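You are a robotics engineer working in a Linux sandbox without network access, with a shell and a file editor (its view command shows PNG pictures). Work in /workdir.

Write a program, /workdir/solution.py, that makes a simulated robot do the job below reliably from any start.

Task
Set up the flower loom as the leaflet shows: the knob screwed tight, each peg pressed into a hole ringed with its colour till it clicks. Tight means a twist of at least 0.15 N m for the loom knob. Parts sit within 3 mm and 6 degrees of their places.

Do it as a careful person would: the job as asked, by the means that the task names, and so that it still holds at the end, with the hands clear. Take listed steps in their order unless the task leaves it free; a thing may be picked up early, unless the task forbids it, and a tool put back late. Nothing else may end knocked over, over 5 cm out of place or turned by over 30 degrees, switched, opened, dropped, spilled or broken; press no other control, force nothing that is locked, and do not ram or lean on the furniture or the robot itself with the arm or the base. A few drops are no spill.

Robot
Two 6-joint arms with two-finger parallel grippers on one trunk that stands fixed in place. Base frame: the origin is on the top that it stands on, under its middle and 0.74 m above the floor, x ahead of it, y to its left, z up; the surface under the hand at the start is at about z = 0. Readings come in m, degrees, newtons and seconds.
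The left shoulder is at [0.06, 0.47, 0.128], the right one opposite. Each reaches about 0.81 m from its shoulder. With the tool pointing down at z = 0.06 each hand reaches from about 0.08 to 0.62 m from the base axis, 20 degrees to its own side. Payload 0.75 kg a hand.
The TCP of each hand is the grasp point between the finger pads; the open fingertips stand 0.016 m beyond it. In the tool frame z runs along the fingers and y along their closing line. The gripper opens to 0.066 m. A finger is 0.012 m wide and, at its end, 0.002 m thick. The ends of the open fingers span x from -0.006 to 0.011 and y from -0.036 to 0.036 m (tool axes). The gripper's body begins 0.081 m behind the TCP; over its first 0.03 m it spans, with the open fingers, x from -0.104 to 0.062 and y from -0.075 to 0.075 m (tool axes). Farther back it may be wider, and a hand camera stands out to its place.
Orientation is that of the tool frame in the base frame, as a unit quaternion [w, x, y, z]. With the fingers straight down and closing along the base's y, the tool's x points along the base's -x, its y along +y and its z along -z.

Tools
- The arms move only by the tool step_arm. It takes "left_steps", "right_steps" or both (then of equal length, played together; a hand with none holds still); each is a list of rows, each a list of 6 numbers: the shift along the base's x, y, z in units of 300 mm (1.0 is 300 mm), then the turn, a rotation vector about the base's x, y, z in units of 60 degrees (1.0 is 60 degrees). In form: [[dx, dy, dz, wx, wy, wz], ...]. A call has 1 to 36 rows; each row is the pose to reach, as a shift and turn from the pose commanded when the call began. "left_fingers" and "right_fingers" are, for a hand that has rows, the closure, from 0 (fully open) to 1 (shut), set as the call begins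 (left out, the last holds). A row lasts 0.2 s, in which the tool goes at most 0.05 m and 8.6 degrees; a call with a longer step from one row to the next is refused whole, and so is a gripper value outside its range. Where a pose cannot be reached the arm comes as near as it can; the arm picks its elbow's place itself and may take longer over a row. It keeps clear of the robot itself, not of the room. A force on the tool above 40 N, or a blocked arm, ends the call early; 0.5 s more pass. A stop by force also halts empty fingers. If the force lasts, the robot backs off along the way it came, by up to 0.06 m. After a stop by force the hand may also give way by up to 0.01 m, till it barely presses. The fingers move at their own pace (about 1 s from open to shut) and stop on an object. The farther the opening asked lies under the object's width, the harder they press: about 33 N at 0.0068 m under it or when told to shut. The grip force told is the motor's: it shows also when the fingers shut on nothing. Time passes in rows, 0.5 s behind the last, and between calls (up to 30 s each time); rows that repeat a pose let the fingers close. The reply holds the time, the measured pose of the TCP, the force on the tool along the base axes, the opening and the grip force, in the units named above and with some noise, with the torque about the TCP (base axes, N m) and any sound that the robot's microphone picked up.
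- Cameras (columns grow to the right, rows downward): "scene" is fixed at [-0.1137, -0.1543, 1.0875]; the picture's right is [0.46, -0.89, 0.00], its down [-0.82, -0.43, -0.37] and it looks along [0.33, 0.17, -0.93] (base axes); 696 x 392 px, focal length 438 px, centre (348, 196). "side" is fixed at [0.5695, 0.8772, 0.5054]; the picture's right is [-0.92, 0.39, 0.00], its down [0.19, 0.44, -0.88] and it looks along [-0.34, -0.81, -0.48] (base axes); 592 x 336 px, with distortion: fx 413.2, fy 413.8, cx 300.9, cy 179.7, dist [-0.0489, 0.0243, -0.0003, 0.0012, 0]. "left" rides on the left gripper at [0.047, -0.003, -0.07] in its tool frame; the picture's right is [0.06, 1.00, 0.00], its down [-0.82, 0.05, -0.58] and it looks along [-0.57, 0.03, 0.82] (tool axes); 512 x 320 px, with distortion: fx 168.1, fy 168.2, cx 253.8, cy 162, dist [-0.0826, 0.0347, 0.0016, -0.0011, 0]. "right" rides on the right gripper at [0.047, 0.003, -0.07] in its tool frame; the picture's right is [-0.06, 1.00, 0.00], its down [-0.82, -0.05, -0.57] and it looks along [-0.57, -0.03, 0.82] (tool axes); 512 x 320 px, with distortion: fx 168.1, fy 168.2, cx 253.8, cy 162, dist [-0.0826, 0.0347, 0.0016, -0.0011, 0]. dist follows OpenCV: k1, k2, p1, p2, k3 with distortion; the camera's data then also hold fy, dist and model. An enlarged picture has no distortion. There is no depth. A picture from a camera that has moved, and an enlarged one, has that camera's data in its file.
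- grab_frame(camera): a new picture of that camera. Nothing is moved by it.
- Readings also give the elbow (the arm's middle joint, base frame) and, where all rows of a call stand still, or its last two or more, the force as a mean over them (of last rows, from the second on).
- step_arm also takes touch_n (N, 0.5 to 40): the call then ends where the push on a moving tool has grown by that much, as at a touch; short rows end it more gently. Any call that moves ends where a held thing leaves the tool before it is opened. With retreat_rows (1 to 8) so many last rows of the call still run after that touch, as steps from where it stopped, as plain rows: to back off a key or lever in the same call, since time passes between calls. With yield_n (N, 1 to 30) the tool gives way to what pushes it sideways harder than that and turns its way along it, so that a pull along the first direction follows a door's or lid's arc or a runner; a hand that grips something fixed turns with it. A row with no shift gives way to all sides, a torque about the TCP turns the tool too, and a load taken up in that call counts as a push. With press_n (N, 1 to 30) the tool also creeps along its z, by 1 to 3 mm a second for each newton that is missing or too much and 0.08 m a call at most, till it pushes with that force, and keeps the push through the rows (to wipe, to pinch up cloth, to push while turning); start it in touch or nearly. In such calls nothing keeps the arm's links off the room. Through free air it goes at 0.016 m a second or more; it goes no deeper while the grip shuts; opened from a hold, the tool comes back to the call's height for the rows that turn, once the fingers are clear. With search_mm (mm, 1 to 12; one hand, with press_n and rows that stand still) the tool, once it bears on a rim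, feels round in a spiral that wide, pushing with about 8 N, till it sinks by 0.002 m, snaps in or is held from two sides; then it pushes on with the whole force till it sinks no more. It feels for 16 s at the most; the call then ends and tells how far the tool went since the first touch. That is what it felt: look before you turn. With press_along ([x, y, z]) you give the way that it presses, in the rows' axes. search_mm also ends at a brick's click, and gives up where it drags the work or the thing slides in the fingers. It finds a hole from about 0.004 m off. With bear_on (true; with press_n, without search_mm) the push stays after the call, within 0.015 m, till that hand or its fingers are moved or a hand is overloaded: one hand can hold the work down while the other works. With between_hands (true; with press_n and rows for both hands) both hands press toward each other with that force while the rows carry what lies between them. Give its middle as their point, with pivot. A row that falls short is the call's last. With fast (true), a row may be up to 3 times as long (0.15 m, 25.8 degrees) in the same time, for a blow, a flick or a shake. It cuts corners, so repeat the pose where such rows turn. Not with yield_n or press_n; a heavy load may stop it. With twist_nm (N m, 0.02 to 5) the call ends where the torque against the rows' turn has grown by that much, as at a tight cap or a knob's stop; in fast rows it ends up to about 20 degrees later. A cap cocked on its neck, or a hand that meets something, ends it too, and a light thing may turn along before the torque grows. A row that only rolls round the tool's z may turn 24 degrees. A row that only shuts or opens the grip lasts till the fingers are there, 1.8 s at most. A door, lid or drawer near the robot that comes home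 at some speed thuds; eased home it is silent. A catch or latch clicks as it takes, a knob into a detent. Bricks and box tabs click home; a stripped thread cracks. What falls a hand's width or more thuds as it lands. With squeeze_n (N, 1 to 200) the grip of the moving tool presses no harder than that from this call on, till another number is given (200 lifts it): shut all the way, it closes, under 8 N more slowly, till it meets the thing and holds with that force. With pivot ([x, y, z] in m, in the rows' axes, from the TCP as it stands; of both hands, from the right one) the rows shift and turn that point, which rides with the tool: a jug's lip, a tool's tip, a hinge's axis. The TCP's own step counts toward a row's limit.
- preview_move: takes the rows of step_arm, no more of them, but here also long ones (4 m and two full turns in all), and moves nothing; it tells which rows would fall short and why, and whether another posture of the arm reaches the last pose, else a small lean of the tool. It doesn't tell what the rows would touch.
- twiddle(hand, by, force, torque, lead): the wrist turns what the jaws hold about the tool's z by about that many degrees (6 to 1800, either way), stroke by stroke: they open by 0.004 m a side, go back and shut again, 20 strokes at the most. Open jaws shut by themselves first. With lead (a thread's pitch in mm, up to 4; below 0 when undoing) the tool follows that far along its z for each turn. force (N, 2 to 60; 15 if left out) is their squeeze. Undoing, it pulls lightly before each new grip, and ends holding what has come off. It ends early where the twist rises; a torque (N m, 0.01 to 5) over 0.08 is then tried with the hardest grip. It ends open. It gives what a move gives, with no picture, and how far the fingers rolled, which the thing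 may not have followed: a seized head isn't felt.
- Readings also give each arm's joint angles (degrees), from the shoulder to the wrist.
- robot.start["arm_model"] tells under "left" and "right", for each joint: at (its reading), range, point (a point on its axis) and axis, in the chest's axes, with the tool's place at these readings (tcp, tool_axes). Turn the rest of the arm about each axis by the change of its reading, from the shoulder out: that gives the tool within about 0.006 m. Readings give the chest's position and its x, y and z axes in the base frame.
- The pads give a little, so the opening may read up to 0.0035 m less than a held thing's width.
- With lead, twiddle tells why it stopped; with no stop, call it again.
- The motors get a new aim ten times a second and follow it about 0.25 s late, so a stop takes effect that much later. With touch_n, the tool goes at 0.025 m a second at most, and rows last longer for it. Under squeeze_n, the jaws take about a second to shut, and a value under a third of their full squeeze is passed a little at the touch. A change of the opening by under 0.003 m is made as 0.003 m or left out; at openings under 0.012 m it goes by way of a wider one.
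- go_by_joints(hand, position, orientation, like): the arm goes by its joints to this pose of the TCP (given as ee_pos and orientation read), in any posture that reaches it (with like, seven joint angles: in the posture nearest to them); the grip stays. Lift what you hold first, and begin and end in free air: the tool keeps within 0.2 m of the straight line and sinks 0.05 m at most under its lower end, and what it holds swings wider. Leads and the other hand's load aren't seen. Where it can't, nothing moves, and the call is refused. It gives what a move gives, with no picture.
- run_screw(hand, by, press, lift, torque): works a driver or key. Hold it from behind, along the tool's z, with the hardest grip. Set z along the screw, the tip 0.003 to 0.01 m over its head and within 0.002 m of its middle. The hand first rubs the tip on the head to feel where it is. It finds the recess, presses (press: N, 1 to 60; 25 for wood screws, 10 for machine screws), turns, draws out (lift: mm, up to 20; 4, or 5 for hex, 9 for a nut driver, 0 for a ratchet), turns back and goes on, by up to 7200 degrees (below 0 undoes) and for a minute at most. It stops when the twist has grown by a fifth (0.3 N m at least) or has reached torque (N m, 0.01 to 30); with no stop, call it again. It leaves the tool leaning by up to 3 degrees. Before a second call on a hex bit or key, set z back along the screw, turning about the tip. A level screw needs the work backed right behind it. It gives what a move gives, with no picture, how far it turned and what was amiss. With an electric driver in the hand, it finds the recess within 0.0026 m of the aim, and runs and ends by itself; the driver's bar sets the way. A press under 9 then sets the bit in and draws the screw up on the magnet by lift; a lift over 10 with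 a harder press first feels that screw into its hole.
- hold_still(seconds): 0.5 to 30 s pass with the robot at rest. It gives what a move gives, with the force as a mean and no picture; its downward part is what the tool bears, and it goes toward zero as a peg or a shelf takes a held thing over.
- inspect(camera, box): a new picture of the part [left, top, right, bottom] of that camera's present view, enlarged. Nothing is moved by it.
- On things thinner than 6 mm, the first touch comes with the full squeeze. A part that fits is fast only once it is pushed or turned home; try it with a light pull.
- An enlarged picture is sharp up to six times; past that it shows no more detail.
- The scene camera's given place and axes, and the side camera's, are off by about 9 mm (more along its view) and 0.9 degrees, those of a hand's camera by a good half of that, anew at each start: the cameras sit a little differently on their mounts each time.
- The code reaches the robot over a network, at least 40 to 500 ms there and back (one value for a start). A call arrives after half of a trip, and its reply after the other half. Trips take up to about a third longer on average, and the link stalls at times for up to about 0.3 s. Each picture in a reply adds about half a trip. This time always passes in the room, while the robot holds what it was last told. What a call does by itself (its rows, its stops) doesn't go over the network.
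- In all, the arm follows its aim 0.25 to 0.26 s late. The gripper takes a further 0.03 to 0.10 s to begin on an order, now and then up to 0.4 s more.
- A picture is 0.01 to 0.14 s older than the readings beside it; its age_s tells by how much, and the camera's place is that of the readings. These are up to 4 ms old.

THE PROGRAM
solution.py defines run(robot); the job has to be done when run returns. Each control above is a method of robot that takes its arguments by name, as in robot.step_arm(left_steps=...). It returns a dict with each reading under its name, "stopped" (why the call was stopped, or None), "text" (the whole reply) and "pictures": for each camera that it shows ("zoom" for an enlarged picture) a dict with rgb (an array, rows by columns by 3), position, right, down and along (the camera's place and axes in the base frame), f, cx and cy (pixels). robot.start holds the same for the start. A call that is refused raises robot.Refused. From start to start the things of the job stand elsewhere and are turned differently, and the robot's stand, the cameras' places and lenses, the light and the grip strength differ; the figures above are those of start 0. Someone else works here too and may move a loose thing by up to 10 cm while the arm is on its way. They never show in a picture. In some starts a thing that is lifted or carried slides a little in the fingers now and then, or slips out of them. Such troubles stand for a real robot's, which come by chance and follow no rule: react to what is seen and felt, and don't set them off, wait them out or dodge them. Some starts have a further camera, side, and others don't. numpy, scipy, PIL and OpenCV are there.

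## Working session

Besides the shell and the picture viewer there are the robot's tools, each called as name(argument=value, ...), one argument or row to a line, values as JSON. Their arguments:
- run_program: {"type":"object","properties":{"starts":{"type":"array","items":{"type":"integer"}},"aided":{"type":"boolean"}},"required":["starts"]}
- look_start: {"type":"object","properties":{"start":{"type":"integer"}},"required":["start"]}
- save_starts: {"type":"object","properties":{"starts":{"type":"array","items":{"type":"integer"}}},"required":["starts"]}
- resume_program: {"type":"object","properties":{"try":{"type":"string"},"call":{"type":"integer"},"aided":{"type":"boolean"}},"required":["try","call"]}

Start 0 reads:
t: 0.0
left_ee_pos: [0.3092, 0.1697, 0.2489]
left_orientation: [-0.005, 0.002, 1.0, 0.004]
left_ft_force: [0.4, 0.3, -0.6]
left_ft_torque: [0.03, 0.0, 0.01]
left_gripper_width: 0.0659
left_finger_force: 0.1
left_joint angles: [50.2, 6.8, 0.0, 77.6, 0.1, 96.4, 50.0]
left_elbow: [0.1211, 0.3969, 0.4191]
right_ee_pos: [0.3326, -0.1167, 0.2209]
right_orientation: [-0.004, -0.003, 1.0, -0.006]
right_ft_force: [0.5, 1.0, 0.3]
right_ft_torque: [-0.01, 0.04, 0.05]
right_gripper_width: 0.0659
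right_finger_force: 0.0
right_joint angles: [52.3, 18.2, 0.0, 66.8, 0.0, 95.9, 52.0]
right_elbow: [0.1521, -0.3509, 0.394]
chest position: [-0.0, 0.0, 0.1281]
chest axes: [[1.0, 0.0, 0.0], [0.0, 1.0, 0.0], [0.0, 0.0, 1.0]]
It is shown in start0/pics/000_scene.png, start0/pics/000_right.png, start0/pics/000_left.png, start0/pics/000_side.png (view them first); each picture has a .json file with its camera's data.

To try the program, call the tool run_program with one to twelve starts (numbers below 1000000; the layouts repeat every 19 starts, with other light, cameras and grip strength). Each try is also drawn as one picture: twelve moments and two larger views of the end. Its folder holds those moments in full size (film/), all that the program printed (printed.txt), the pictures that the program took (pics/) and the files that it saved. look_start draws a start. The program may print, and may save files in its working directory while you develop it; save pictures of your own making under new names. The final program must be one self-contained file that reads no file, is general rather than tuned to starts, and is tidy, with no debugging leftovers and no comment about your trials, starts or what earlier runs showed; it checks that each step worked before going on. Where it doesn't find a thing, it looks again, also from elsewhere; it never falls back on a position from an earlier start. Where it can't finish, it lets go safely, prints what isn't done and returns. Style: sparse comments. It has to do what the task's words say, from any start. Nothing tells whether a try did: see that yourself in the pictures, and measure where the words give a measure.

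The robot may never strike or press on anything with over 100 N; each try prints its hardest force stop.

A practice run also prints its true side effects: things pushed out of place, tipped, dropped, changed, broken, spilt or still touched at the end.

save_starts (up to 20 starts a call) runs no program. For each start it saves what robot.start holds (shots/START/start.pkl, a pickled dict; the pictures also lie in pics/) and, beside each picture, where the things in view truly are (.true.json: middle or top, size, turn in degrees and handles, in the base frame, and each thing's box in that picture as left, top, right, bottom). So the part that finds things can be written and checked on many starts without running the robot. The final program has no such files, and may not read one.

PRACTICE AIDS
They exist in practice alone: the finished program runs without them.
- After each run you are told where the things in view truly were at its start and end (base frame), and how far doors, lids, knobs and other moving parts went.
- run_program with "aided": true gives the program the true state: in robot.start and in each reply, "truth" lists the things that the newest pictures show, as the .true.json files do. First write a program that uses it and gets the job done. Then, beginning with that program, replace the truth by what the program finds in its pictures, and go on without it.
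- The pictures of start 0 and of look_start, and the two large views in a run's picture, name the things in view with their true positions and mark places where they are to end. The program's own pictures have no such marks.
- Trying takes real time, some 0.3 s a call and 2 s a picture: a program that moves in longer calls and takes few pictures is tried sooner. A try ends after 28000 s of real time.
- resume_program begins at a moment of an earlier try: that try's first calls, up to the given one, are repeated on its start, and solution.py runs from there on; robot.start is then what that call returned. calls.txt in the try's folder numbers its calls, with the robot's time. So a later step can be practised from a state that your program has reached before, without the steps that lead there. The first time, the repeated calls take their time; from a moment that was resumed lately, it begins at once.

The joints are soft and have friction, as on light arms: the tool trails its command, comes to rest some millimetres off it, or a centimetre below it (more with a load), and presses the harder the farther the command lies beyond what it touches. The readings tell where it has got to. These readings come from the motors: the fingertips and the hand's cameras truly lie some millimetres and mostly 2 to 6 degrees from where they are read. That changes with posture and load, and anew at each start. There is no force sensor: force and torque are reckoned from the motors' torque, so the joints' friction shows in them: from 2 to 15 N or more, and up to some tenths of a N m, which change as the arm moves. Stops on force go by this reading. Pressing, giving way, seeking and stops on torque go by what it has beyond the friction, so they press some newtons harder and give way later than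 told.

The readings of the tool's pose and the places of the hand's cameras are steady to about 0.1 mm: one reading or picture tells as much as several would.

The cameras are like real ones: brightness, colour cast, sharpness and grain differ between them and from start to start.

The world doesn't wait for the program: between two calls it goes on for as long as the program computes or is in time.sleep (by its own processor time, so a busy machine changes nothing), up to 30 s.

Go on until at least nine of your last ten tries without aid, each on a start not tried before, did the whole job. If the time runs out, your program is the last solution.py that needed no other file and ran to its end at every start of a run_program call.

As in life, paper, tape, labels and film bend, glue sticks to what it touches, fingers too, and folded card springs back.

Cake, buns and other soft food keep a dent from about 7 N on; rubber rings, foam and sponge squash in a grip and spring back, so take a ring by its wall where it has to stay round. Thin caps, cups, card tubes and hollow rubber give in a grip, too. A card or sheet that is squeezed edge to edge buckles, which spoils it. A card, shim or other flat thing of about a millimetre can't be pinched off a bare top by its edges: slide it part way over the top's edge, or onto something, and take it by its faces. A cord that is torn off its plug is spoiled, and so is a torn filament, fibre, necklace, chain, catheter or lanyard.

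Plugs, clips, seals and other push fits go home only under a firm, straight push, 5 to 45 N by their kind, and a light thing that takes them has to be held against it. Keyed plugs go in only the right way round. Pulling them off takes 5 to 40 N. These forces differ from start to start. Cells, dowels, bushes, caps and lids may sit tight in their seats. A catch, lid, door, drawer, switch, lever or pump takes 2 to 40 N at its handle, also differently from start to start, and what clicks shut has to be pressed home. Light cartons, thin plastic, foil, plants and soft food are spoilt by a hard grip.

```bash
cd /workdir; ls -laR . | head -50; cat start0/pics/*.json; nproc; free -g; python3 -V
```

```text
.:
total 16
drwxr-xr-x  4 agent agent 4096 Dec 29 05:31 .
drwxr-xr-x 22 root  root  4096 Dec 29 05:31 ..
drwxr-xr-x  2 agent agent 4096 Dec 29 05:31 pics
drwxr-xr-x  3 agent agent 4096 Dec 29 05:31 start0

./pics:
total 8
drwxr-xr-x 2 agent agent 4096 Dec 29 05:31 .
drwxr-xr-x 4 agent agent 4096 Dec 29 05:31 ..

./start0:
total 12
drwxr-xr-x 3 agent agent 4096 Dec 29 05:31 .
drwxr-xr-x 4 agent agent 4096 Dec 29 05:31 ..
drwxr-xr-x 2 agent agent 4096 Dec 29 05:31 pics

./start0/pics:
total 1232
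drwxr-xr-x 2 agent agent   4096 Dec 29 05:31 .
drwxr-xr-x 3 agent agent   4096 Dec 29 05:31 ..
-rw-r--r-- 1 agent agent    276 Jan  1  1970 000_left.json
-rw-r--r-- 1 agent agent 254980 Jan  1  1970 000_left.png
-rw-r--r-- 1 agent agent    279 Jan  1  1970 000_right.json
-rw-r--r-- 1 agent agent 250467 Jan  1  1970 000_right.png
-rw-r--r-- 1 agent agent    199 Jan  1  1970 000_scene.json
-rw-r--r-- 1 agent agent 423936 Jan  1  1970 000_scene.png
-rw-r--r-- 1 agent agent    275 Jan  1  1970 000_side.json
-rw-r--r-- 1 agent agent 297980 Jan  1  1970 000_side.png
{"position": [0.2628, 0.1657, 0.3189], "right": [-0.056, 0.9984, 0.0102], "down": [0.8228, 0.0403, 0.5669], "along": [0.5656, 0.0402, -0.8237], "f": 168.1, "cx": 253.8, "cy": 162.0, "fy": 168.2, "dist": [-0.0826, 0.0347, 0.0016, -0.0011, 0], "model": "radial", "age_s": 0.043}{"position": [0.2854, -0.1132, 0.2912], "right": [0.0551, 0.9984, -0.012], "down": [0.8227, -0.0386, 0.5672], "along": [0.5658, -0.0411, -0.8235], "f": 168.1, "cx": 253.8, "cy": 162.0, "fy": 168.2, "dist": [-0.0826, 0.0347, 0.0016, -0.0011, 0], "model": "radial", "age_s": 0.051}{"position": [-0.1137, -0.1543, 1.0875], "right": [0.4627, -0.8865, 0.0], "down": [-0.824, -0.4301, -0.3688], "along": [0.3269, 0.1706, -0.9295], "f": 437.8, "cx": 348.0, "cy": 196.0, "age_s": 0.041}{"position": [0.5695, 0.8772, 0.5054], "right": [-0.92, 0.3919, 0.0], "down": [0.1879, 0.4412, -0.8775], "along": [-0.3439, -0.8073, -0.4796], "f": 413.2, "cx": 300.9, "cy": 179.7, "fy": 413.8, "dist": [-0.0489, 0.0243, -0.0003, 0.0012, 0], "model": "radial", "age_s": 0.021}2
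               total        used        free      shared  buff/cache   available
Mem:               3           0           3           0           0           3
Swap:              0           0           0
Python 3.13.15
```

View /workdir/start0/pics/000_scene.png

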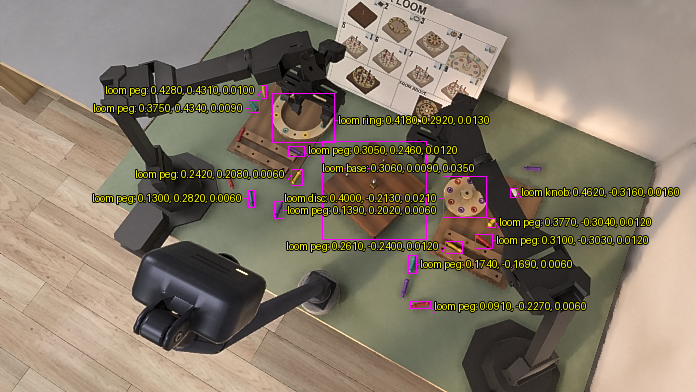

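View /workdir/start0/pics/000_right.png

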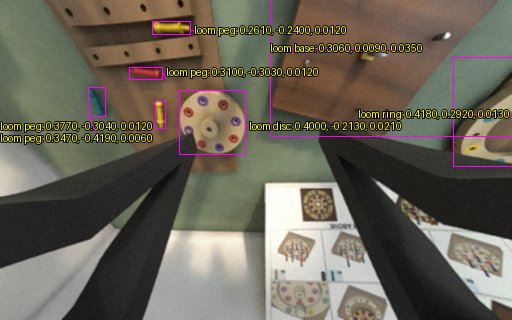

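View /workdir/start0/pics/000_left.png

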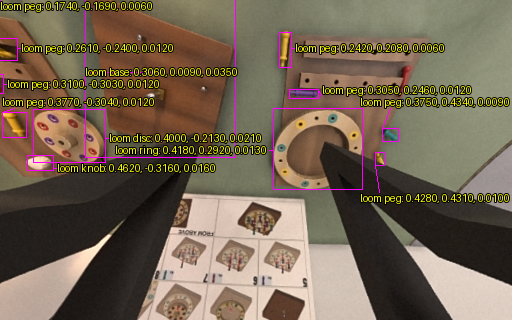

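View /workdir/start0/pics/000_side.png

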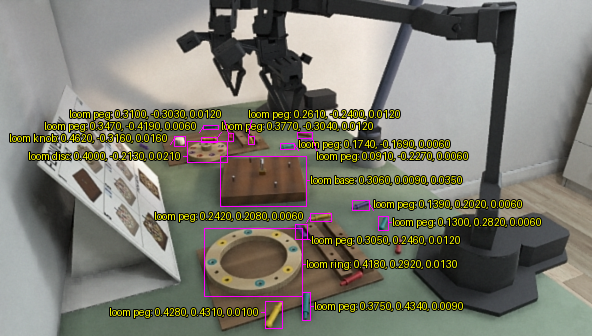

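save_starts(
  starts=[0,1,2,3,4,5,6,7,8,9,10,11,12,13,14,15,16,17,18],
)

```text
shots/0: start.pkl, pics/000_scene.true.json, pics/000_right.true.json, pics/000_left.true.json, pics/000_side.true.json
shots/1: start.pkl, pics/000_scene.true.json, pics/000_right.true.json, pics/000_left.true.json, pics/000_side.true.json
shots/2: start.pkl, pics/000_scene.true.json, pics/000_right.true.json, pics/000_left.true.json, pics/000_side.true.json
shots/3: start.pkl, pics/000_scene.true.json, pics/000_right.true.json, pics/000_left.true.json, pics/000_side.true.json
shots/4: start.pkl, pics/000_scene.true.json, pics/000_right.true.json, pics/000_left.true.json, pics/000_side.true.json
shots/5: start.pkl, pics/000_scene.true.json, pics/000_right.true.json, pics/000_left.true.json, pics/000_side.true.json
shots/6: start.pkl, pics/000_scene.true.json, pics/000_right.true.json, pics/000_left.true.json, pics/000_side.true.json
shots/7: start.pkl, pics/000_scene.true.json, pics/000_right.true.json, pics/000_left.true.json, pics/000_side.true.json
shots/8: start.pkl, pics/000_scene.true.json, pics/000_right.true.json, pics/000_left.true.json, pics/000_side.true.json
shots/9: start.pkl, pics/000_scene.true.json, pics/000_right.true.json, pics/000_left.true.json, pics/000_side.true.json
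shots/10: start.pkl, pics/000_scene.true.json, pics/000_right.true.json, pics/000_left.true.json, pics/000_side.true.json
shots/11: start.pkl, pics/000_scene.true.json, pics/000_right.true.json, pics/000_left.true.json, pics/000_side.true.json
shots/12: start.pkl, pics/000_scene.true.json, pics/000_right.true.json, pics/000_left.true.json, pics/000_side.true.json
shots/13: start.pkl, pics/000_scene.true.json, pics/000_right.true.json, pics/000_left.true.json, pics/000_side.true.json
shots/14: start.pkl, pics/000_scene.true.json, pics/000_right.true.json, pics/000_left.true.json, pics/000_side.true.json
shots/15: start.pkl, pics/000_scene.true.json, pics/000_right.true.json, pics/000_left.true.json, pics/000_side.true.json
shots/16: start.pkl, pics/000_scene.true.json, pics/000_right.true.json, pics/000_left.true.json, pics/000_side.true.json
shots/17: start.pkl, pics/000_scene.true.json, pics/000_right.true.json, pics/000_left.true.json, pics/000_side.true.json
shots/18: start.pkl, pics/000_scene.true.json, pics/000_right.true.json, pics/000_left.true.json, pics/000_side.true.json
```

```bash
cd /workdir; cat > solution.py <<'EOF'
import numpy as np, pickle
from PIL import Image
def run(robot):
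    s = robot.start
    print({k:(v if k!='pictures' else list(v)) for k,v in s.items()})
    print([m for m in dir(robot) if not m.startswith('__')])
    for i,box in enumerate([[320,0,510,125],[330,0,430,60],[400,10,510,75],[320,45,420,105],[390,60,500,125],[310,130,440,245],[215,75,345,195],[420,160,560,300]]):
        r = robot.inspect(camera='scene', box=box)
        print({k:(v if k!='pictures' else {c:{a:(b if a!='rgb' else b.shape) for a,b in p.items()} for c,p in v.items()}) for k,v in r.items()})
    r = robot.inspect(camera='side', box=[200,140,330,220])
    r = robot.inspect(camera='side', box=[190,200,400,335])
    r = robot.inspect(camera='left', box=[150,190,320,320])
EOF
```

```text
(no output)
```

run_program(
  starts=[0],
  aided=true,
)

```text
start 0: the program ran to its end; ended at 1 s after 11 calls; force stops 0; side effects: none; picture: runs/002_start0/film.png
truly, at the start (base frame, m): loom base middle [0.306, 0.009, 0.035], turned -107.0 degrees; loom ring middle [0.418, 0.292, 0.013], turned 171.0 degrees; loom disc middle [0.4, -0.213, 0.021], turned -15.0 degrees; loom knob middle [0.462, -0.316, 0.016], turned 44.0 degrees; loom peg middle [0.174, -0.169, 0.006], turned 8.0 degrees; loom peg middle [0.428, 0.431, 0.01], turned -56.0 degrees; loom peg middle [0.13, 0.282, 0.006], turned -138.0 degrees; loom peg middle [0.377, -0.304, 0.012], turned -106.0 degrees; loom peg middle [0.375, 0.434, 0.009], turned 58.0 degrees; loom peg middle [0.261, -0.24, 0.012], turned -6.0 degrees; loom peg middle [0.347, -0.419, 0.006], turned 77.0 degrees; loom peg middle [0.242, 0.208, 0.006], turned -2.0 degrees; loom peg middle [0.139, 0.202, 0.006], turned 10.0 degrees; loom peg middle [0.31, -0.303, 0.012], turned -13.0 degrees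; loom peg middle [0.305, 0.246, 0.012], turned -180.0 degrees; loom peg middle [0.091, -0.227, 0.006], turned 129.0 degrees
truly, at the end (base frame, m): loom base middle [0.306, 0.009, 0.035], turned -107.0 degrees; loom ring middle [0.418, 0.292, 0.013], turned 171.0 degrees; loom disc middle [0.4, -0.213, 0.021], turned -15.0 degrees; loom knob middle [0.462, -0.316, 0.016], turned 44.0 degrees; loom peg middle [0.174, -0.169, 0.006], turned 8.0 degrees; loom peg middle [0.428, 0.431, 0.01], turned -56.0 degrees; loom peg middle [0.13, 0.282, 0.006], turned -138.0 degrees; loom peg middle [0.377, -0.304, 0.012], turned -106.0 degrees; loom peg middle [0.375, 0.434, 0.009], turned 58.0 degrees; loom peg middle [0.261, -0.24, 0.012], turned -6.0 degrees; loom peg middle [0.347, -0.419, 0.006], turned 77.0 degrees; loom peg middle [0.242, 0.208, 0.006], turned -2.0 degrees; loom peg middle [0.139, 0.202, 0.006], turned 10.0 degrees; loom peg middle [0.31, -0.303, 0.012], turned -13.0 degrees; loom peg middle [0.305, 0.246, 0.012], turned -180.0 degrees; loom peg middle [0.091, -0.227, 0.006], turned 129.0 degrees
, 0.009, 0.035], 'size': [0.196, 0.196, 0.07], 'yaw': -107.0, 'tilt': 0, 'foot_top_z': [0.0, 0.07]}, {'name': 'loom ring', 'centre': [0.418, 0.292, 0.013], 'size': [0.176, 0.176, 0.014], 'yaw': 171.0, 'tilt': 0, 'foot_top_z': [0.006, 0.02]}, {'name': 'loom disc', 'centre': [0.4, -0.213, 0.021], 'size': [0.112, 0.112, 0.03], 'yaw': -15.0, 'tilt': 0, 'foot_top_z': [0.006, 0.036]}, {'name': 'loom knob', 'centre': [0.462, -0.316, 0.016], 'size': [0.028, 0.028, 0.02], 'yaw': 44.0, 'tilt': 0, 'foot_top_z': [0.006, 0.026]}, {'name': 'loom peg', 'centre': [0.174, -0.169, 0.006], 'size': [0.012, 0.012, 0.048], 'yaw': 8.0, 'tilt': 90, 'foot_top_z': [0.0, 0.012]}, {'name':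 'loom peg', 'centre': [0.428, 0.431, 0.01], 'size': [0.012, 0.012, 0.048], 'yaw': -56.0, 'tilt': 101, 'foot_top_z': [-0.003, 0.022]}, {'name': 'loom peg', 'centre': [0.13, 0.282, 0.006], 'size': [0.012, 0.012, 0.048], 'yaw': -138.0, 'tilt': 90, 'foot_top_z': [0.0, 0.012]}, {'name': 'loom peg', 'centre': [0.377, -0.304, 0.012], 'size': [0.012, 0.012, 0.048], 'yaw': -106.0, 'tilt': 90, 'foot_top_z': [0.005, 0.019]}, {'name': 'loom peg', 'centre': [0.375, 0.434, 0.009], 'size': [0.012, 0.012, 0.048], 'yaw': 58.0, 'tilt': 78, 'foot_top_z': [-0.002, 0.02]}, {'name': 'loom peg', 'centre': [0.261, -0.24, 0.012], 'size': [0.012, 0.012, 0.048], 'yaw': -6.0, 'tilt': 90, 'foot_top_z': [0.005, 0.019]}, {'name': 'loom peg', 'centre': [0.347, -0.419, 0.006], 'size': [0.012, 0.012, 0.048], 'yaw': 77.0, 'tilt': 90, 'foot_top_z': [-0.002, 0.014]}, {'name': 'loom peg', 'centre': [0.242, 0.208, 0.006], 'size': [0.012, 0.012, 0.048], 'yaw': -2.0, 'tilt': 90, 'foot_top_z': [0.0, 0.012]}, {'name': 'loom peg', 'centre': [0.139, 0.202, 0.006], 'size': [0.012, 0.012, 0.048], 'yaw': 10.0, 'tilt': 90, 'foot_top_z': [0.0, 0.012]}, {'name': 'loom peg', 'centre': [0.31, -0.303, 0.012], 'size': [0.012, 0.012, 0.048], 'yaw': -13.0, 'tilt': 90, 'foot_top_z': [0.004, 0.02]}, {'name': 'loom peg', 'centre': [0.305, 0.246, 0.012], 'size': [0.012, 0.012, 0.048], 'yaw': -180.0, 'tilt': 90, 'foot_top_z': [0.005, 0.019]}, {'name': 'loom peg', 'centre': [0.091, -0.227, 0.006], 'size': [0.012, 0.012, 0.048], 'yaw': 129.0, 'tilt': 90, 'foot_top_z': [0.0, 0.012]}], 'pictures': {'zoom': {'position': array([-0.1137, -0.1543,  1.0875]), 'right': array([ 0.4627, -0.8865,  0.    ]), 'down': array([-0.824 , -0.4301, -0.3688]), 'along': array([ 0.3269,  0.1706, -0.9295]), 'f': 1225.8, 'cx': -49.6, 'cy': 100.8, 'age_s': 0.04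, 'rgb': (392, 696, 3)}}}
```

```bash
cd /workdir; ls -R runs | head -60; head -c 7000 runs/002_start0/printed.txt; echo; cat runs/002_start0/calls.txt
```

```text
runs:
002_start0

runs/002_start0:
calls.txt
film
film.png
pics
printed.txt
solution.py

runs/002_start0/film:
00_0s.png
01_0s.png
02_0s.png
03_0s.png
04_0s.png
05_0s.png
06_1s.png
07_1s.png
08_1s.png
09_1s.png
10_1s.png
11_1s.png

runs/002_start0/pics:
000_left.json
000_left.png
000_right.json
000_right.png
000_scene.json
000_scene.png
000_side.json
000_side.png
001_zoom.json
001_zoom.png
002_zoom.json
002_zoom.png
003_zoom.json
003_zoom.png
004_zoom.json
004_zoom.png
005_zoom.json
005_zoom.png
006_zoom.json
006_zoom.png
007_zoom.json
007_zoom.png
008_zoom.json
008_zoom.png
009_zoom.json
009_zoom.png
010_zoom.json
010_zoom.png
011_zoom.json
011_zoom.png
{'stopped': None, 'text': 't: 0.0\nleft_ee_pos: [0.3092, 0.1697, 0.2489]\nleft_orientation: [-0.005, 0.002, 1.0, 0.004]\nleft_ft_force: [0.4, 0.3, -0.6]\nleft_ft_torque: [0.03, 0.0, 0.01]\nleft_gripper_width: 0.0659\nleft_finger_force: 0.1\nleft_joint angles: [50.2, 6.8, 0.0, 77.6, 0.1, 96.4, 50.0]\nleft_elbow: [0.1211, 0.3969, 0.4191]\nright_ee_pos: [0.3326, -0.1167, 0.2209]\nright_orientation: [-0.004, -0.003, 1.0, -0.006]\nright_ft_force: [0.5, 1.0, 0.3]\nright_ft_torque: [-0.01, 0.04, 0.05]\nright_gripper_width: 0.0659\nright_finger_force: 0.0\nright_joint angles: [52.3, 18.2, 0.0, 66.8, 0.0, 95.9, 52.0]\nright_elbow: [0.1521, -0.3509, 0.394]\nchest position: [-0.0, 0.0, 0.1281]\nchest axes: [[1.0, 0.0, 0.0], [0.0, 1.0, 0.0], [0.0, 0.0, 1.0]]', 't': 0.0, 'left_ee_pos': [0.3092, 0.1697, 0.2489], 'left_orientation': [-0.005, 0.002, 1.0, 0.004], 'left_ft_force': [0.4, 0.3, -0.6], 'left_ft_torque': [0.03, 0.0, 0.01], 'left_gripper_width': 0.0659, 'left_finger_force':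 0.1, 'left_joint angles': [50.2, 6.8, 0.0, 77.6, 0.1, 96.4, 50.0], 'left_elbow': [0.1211, 0.3969, 0.4191], 'right_ee_pos': [0.3326, -0.1167, 0.2209], 'right_orientation': [-0.004, -0.003, 1.0, -0.006], 'right_ft_force': [0.5, 1.0, 0.3], 'right_ft_torque': [-0.01, 0.04, 0.05], 'right_gripper_width': 0.0659, 'right_finger_force': 0.0, 'right_joint angles': [52.3, 18.2, 0.0, 66.8, 0.0, 95.9, 52.0], 'right_elbow': [0.1521, -0.3509, 0.394], 'chest position': [-0.0, 0.0, 0.1281], 'chest axes': [[1.0, 0.0, 0.0], [0.0, 1.0, 0.0], [0.0, 0.0, 1.0]], 'truth': [{'name': 'loom base', 'centre': [0.306, 0.009, 0.035], 'size': [0.196, 0.196, 0.07], 'yaw': -107.0, 'tilt': 0, 'foot_top_z': [0.0, 0.07]}, {'name': 'loom ring', 'centre': [0.418, 0.292, 0.013], 'size': [0.176, 0.176, 0.014], 'yaw': 171.0, 'tilt': 0, 'foot_top_z': [0.006, 0.02]}, {'name': 'loom disc', 'centre': [0.4, -0.213, 0.021], 'size': [0.112, 0.112, 0.03], 'yaw': -15.0, 'tilt': 0, 'foot_top_z': [0.006, 0.036]}, {'name': 'loom knob', 'centre': [0.462, -0.316, 0.016], 'size': [0.028, 0.028, 0.02], 'yaw': 44.0, 'tilt': 0, 'foot_top_z': [0.006, 0.026]}, {'name': 'loom peg', 'centre': [0.174, -0.169, 0.006], 'size': [0.012, 0.012, 0.048], 'yaw': 8.0, 'tilt': 90, 'foot_top_z': [0.0, 0.012]}, {'name': 'loom peg', 'centre': [0.428, 0.431, 0.01], 'size': [0.012, 0.012, 0.048], 'yaw': -56.0, 'tilt': 101, 'foot_top_z': [-0.003, 0.022]}, {'name': 'loom peg', 'centre': [0.13, 0.282, 0.006], 'size': [0.012, 0.012, 0.048], 'yaw': -138.0, 'tilt': 90, 'foot_top_z': [0.0, 0.012]}, {'name': 'loom peg', 'centre': [0.377, -0.304, 0.012], 'size': [0.012, 0.012, 0.048], 'yaw': -106.0, 'tilt': 90, 'foot_top_z': [0.005, 0.019]}, {'name': 'loom peg', 'centre': [0.375, 0.434, 0.009], 'size': [0.012, 0.012, 0.048], 'yaw': 58.0, 'tilt': 78, 'foot_top_z':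 [-0.002, 0.02]}, {'name': 'loom peg', 'centre': [0.261, -0.24, 0.012], 'size': [0.012, 0.012, 0.048], 'yaw': -6.0, 'tilt': 90, 'foot_top_z': [0.005, 0.019]}, {'name': 'loom peg', 'centre': [0.347, -0.419, 0.006], 'size': [0.012, 0.012, 0.048], 'yaw': 77.0, 'tilt': 90, 'foot_top_z': [-0.002, 0.014]}, {'name': 'loom peg', 'centre': [0.242, 0.208, 0.006], 'size': [0.012, 0.012, 0.048], 'yaw': -2.0, 'tilt': 90, 'foot_top_z': [0.0, 0.012]}, {'name': 'loom peg', 'centre': [0.139, 0.202, 0.006], 'size': [0.012, 0.012, 0.048], 'yaw': 10.0, 'tilt': 90, 'foot_top_z': [0.0, 0.012]}, {'name': 'loom peg', 'centre': [0.31, -0.303, 0.012], 'size': [0.012, 0.012, 0.048], 'yaw': -13.0, 'tilt': 90, 'foot_top_z': [0.004, 0.02]}, {'name': 'loom peg', 'centre': [0.305, 0.246, 0.012], 'size': [0.012, 0.012, 0.048], 'yaw': -180.0, 'tilt': 90, 'foot_top_z': [0.005, 0.019]}, {'name': 'loom peg', 'centre': [0.091, -0.227, 0.006], 'size': [0.012, 0.012, 0.048], 'yaw': 129.0, 'tilt': 90, 'foot_top_z': [0.0, 0.012]}], 'pictures': ['scene', 'right', 'left', 'side'], 'arm_model': {'left': {'at': [50.23, 6.79, 0.0, 77.57, 0.13, 96.42, 49.99], 'range': [[-175.0, 175.0], [-104.0, 70.0], [0.0, 0.0], [2.0, 178.0], [-175.0, 175.0], [-105.0, 126.0], [-175.0, 175.0]], 'point': [[0.06, 0.47, -0.048], [0.06, 0.47, 0.0], [0.06, 0.47, 0.0], [0.1205, 0.3973, 0.2909], [0.2478, 0.2443, 0.3106], [0.3115, 0.1678, 0.3204], [0.3104, 0.1687, 0.2156]], 'axis': [[0.0, 0.0, -1.0], [0.7687, 0.6396, 0.0], [0.0, 0.0, 0.0], [0.7687, 0.6396, 0.0], [-0.6365, 0.7649, -0.0983], [0.7688, 0.6395, -0.0023], [0.0105, -0.009, 0.9999]], 'slides': [False, False, False, False, False, False, False], 'tcp': [0.3094, 0.1696, 0.1207], 'tool_axes': [[-0.9999, 0.0036, 0.0098], [0.0037, 1.0, 0.009], [-0.0097, 0.009, -0.9999]]}, 'right': {'at': [52.35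, 18.2, 0.0, 66.8, 0.03, 95.9, 52.04], 'range': [[-175.0, 175.0], [-104.0, 70.0], [0.0, 0.0], [2.0, 178.0], [-175.0, 175.0], [-105.0, 126.0], [-175.0, 175.0]], 'point': [[0.06, -0.47, -0.048], [0.06, -0.47, 0.0], [0.06, -0.47, 0.0], [0.1518, -0.351, 0.2664], [0.2735, -0.1933, 0.2839], [0.3344, -0.1144, 0.2926], [0.3333, -0.1157, 0.1879]], 'axis': [[0.0, 0.0, 1.0], [-0.7917, 0.6109, 0.0], [0.0, 0.0, 0.0], [-0.7917, 0.6109, 0.0], [0.6086, 0.7887, 0.0872], [-0.7918, 0.6108, 0.0006], [-0.0101, -0.0121, -0.9999]], 'slides': [False, False, False, False, False, False, False], 'tcp': [0.3324, -0.1168, 0.0929], 'tool_axes': [[-0.9999, -0.0046, 0.0093], [-0.0047, 0.9999, -0.012], [-0.0093, -0.0121, -0.9999]]}}}
['Refused', '_answer', '_n', 'start']
{'stopped': None, 'text': '3.14 times; it has an f, cx and cy of its own', '3.14 times; it has an f, cx and cy of its own': '', 'truth': [{'name': 'loom base', 'centre': [0.306, 0.009, 0.035], 'size': [0.196, 0.196, 0.07], 'yaw': -107.0, 'tilt': 0, 'foot_top_z': [0.0, 0.07]}, {'name': 'loom ring', 'centre': [0.418, 0.292, 0.013], 'size': [0.176, 0.176, 0.014], 'yaw': 171.0, 'tilt': 0, 'foot_top_z': [0.006, 0.02]}, {'name': 'loom disc', 'centre': [0.4, -0.213, 0.021], 'size': [0.112, 0.112, 0.03], 'yaw': -15.0, 'tilt': 0, 'foot_top_z': [0.006, 0.036]}, {'name': 'loom knob', 'centre': [0.462, -0.316, 0.016], 'size': [0.028, 0.028, 0.02], 'yaw': 44.0, 'tilt': 0, 'foot_top_z': [0.006, 0.026]}, {'name': 'loom peg', 'centre': [0.174, -0.169, 0.006], 'size': [0.012, 0.012, 0.048], 'yaw': 8.0, 'tilt': 90, 'foot_top_z': [0.0, 0.012]}, {'name': 'loom peg', 'centre': [0.428, 0.431, 0.01], 'size': [0.012, 0.012, 0.048], 'yaw': -56.0, 'tilt': 101, 'foot_top_z': [-0.003, 0.022]}, {'name': 'loom peg', 'centre': [0.13, 0.282, 0.006], 'size': [0.012, 0.012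, 0.048], 'yaw': -138.0, 'tilt': 90, 'foot_top_z': [0.0, 0.012]}, {'name': 'loom peg', 'centre': [0.377, -0.304, 0.012], 'size': [0.012, 0.012, 0.048], 'yaw': -106.0, 'tilt': 90, 'foot_top_z': [0.005, 0.019]}, {'name': 'loom peg', 'centre': [0.375, 0.434, 0.009], 'size': [0.012, 0.012, 0.048], 'yaw': 58.0, 'tilt': 78, 'foot_top_z': [-0.002, 0.02]}, {'name': 'loom peg', 'centre': [0.261, -0.24, 0.012], 'size': [0.012, 0.012, 0.048], 'yaw': -6.0, 'tilt': 90, 'foot_top_z': [0.005, 0.019]}, {'name': 'loom peg', 'centre': [0.347, -0.419, 0.006], 'size': [0.012, 0.012, 0.048], 'yaw': 77.0, 'tilt': 90,
1 0.1 s inspect
2 0.1 s inspect
3 0.2 s inspect
4 0.3 s inspect
5 0.4 s inspect
6 0.5 s inspect
7 0.5 s inspect
8 0.6 s inspect
9 0.7 s inspect
10 0.8 s inspect
11 0.8 s inspect
```

```bash
cd /workdir; ls -R shots/0; cat shots/0/pics/000_scene.true.json; ls pics
```

```text
shots/0:
pics
start.pkl

shots/0/pics:
000_left.json
000_left.png
000_left.true.json
000_right.json
000_right.png
000_right.true.json
000_scene.json
000_scene.png
000_scene.true.json
000_side.json
000_side.png
000_side.true.json
{"time_s": 0.0, "things": [{"name": "loom base", "centre": [0.306, 0.009, 0.035], "size": [0.196, 0.196, 0.07], "yaw": -107.0, "tilt": 0, "foot_top_z": [0.0, 0.07], "box": [322, 141, 426, 239]}, {"name": "loom ring", "centre": [0.418, 0.292, 0.013], "size": [0.176, 0.176, 0.014], "yaw": 171.0, "tilt": 0, "foot_top_z": [0.006, 0.02], "box": [272, 93, 334, 142]}, {"name": "loom disc", "centre": [0.4, -0.213, 0.021], "size": [0.112, 0.112, 0.03], "yaw": -15.0, "tilt": 0, "foot_top_z": [0.006, 0.036], "box": [443, 176, 486, 217]}, {"name": "loom knob", "centre": [0.462, -0.316, 0.016], "size": [0.028, 0.028, 0.02], "yaw": 44.0, "tilt": 0, "foot_top_z": [0.006, 0.026], "box": [510, 188,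 517, 197]}, {"name": "loom peg", "centre": [0.174, -0.169, 0.006], "size": [0.012, 0.012, 0.048], "yaw": 8.0, "tilt": 90, "foot_top_z": [0.0, 0.012], "box": [408, 255, 416, 273]}, {"name": "loom peg", "centre": [0.428, 0.431, 0.01], "size": [0.012, 0.012, 0.048], "yaw": -56.0, "tilt": 101, "foot_top_z": [-0.003, 0.022], "box": [261, 85, 266, 98]}, {"name": "loom peg", "centre": [0.13, 0.282, 0.006], "size": [0.012, 0.012, 0.048], "yaw": -138.0, "tilt": 90, "foot_top_z": [0.0, 0.012], "box": [248, 190, 254, 207]}, {"name": "loom peg", "centre": [0.377, -0.304, 0.012], "size": [0.012, 0.012, 0.048], "yaw": -106.0, "tilt": 90, "foot_top_z": [0.005, 0.019], "box": [487, 218, 495, 227]}, {"name": "loom peg", "centre": [0.375, 0.434, 0.009], "size": [0.012, 0.012, 0.048], "yaw": 58.0, "tilt": 78, "foot_top_z": [-0.002, 0.02], "box": [249, 100, 259, 112]}, {"name": "loom peg", "centre": [0.261, -0.24, 0.012], "size": [0.012, 0.012, 0.048], "yaw": -6.0, "tilt": 90, "foot_top_z": [0.005, 0.019], "box": [445, 241, 462, 253]}, {"name": "loom peg", "centre": [0.347, -0.419, 0.006], "size": [0.012, 0.012, 0.048], "yaw": 77.0, "tilt": 90, "foot_top_z": [-0.002, 0.014]}, {"name": "loom peg", "centre": [0.242, 0.208, 0.006], "size": [0.012, 0.012, 0.048], "yaw": -2.0, "tilt": 90, "foot_top_z": [0.0, 0.012], "box": [291, 169, 302, 185]}, {"name": "loom peg", "centre": [0.139, 0.202, 0.006], "size": [0.012, 0.012, 0.048], "yaw": 10.0, "tilt": 90, "foot_top_z": [0.0, 0.012], "box": [274, 201, 283, 218]}, {"name": "loom peg", "centre": [0.31, -0.303, 0.012], "size": [0.012, 0.012, 0.048], "yaw": -13.0, "tilt": 90, "foot_top_z": [0.004, 0.02], "box": [475, 234, 492, 248]}, {"name": "loom peg", "centre": [0.305, 0.246, 0.012], "size": [0.012, 0.012, 0.048], "yaw": -180.0, "tilt": 90, "foot_top_z":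 [0.005, 0.019], "box": [288, 146, 304, 156]}, {"name": "loom peg", "centre": [0.091, -0.227, 0.006], "size": [0.012, 0.012, 0.048], "yaw": 129.0, "tilt": 90, "foot_top_z": [0.0, 0.012], "box": [410, 301, 430, 308]}]}
```

View /workdir/runs/002_start0/pics/001_zoom.png

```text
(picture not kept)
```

View /workdir/runs/002_start0/pics/002_zoom.png

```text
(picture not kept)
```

View /workdir/runs/002_start0/pics/003_zoom.png

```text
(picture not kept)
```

View /workdir/runs/002_start0/pics/006_zoom.png

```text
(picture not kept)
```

View /workdir/runs/002_start0/pics/007_zoom.png

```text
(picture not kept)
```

View /workdir/runs/002_start0/pics/008_zoom.png

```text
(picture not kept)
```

View /workdir/runs/002_start0/pics/009_zoom.png

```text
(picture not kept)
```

View /workdir/runs/002_start0/pics/010_zoom.png

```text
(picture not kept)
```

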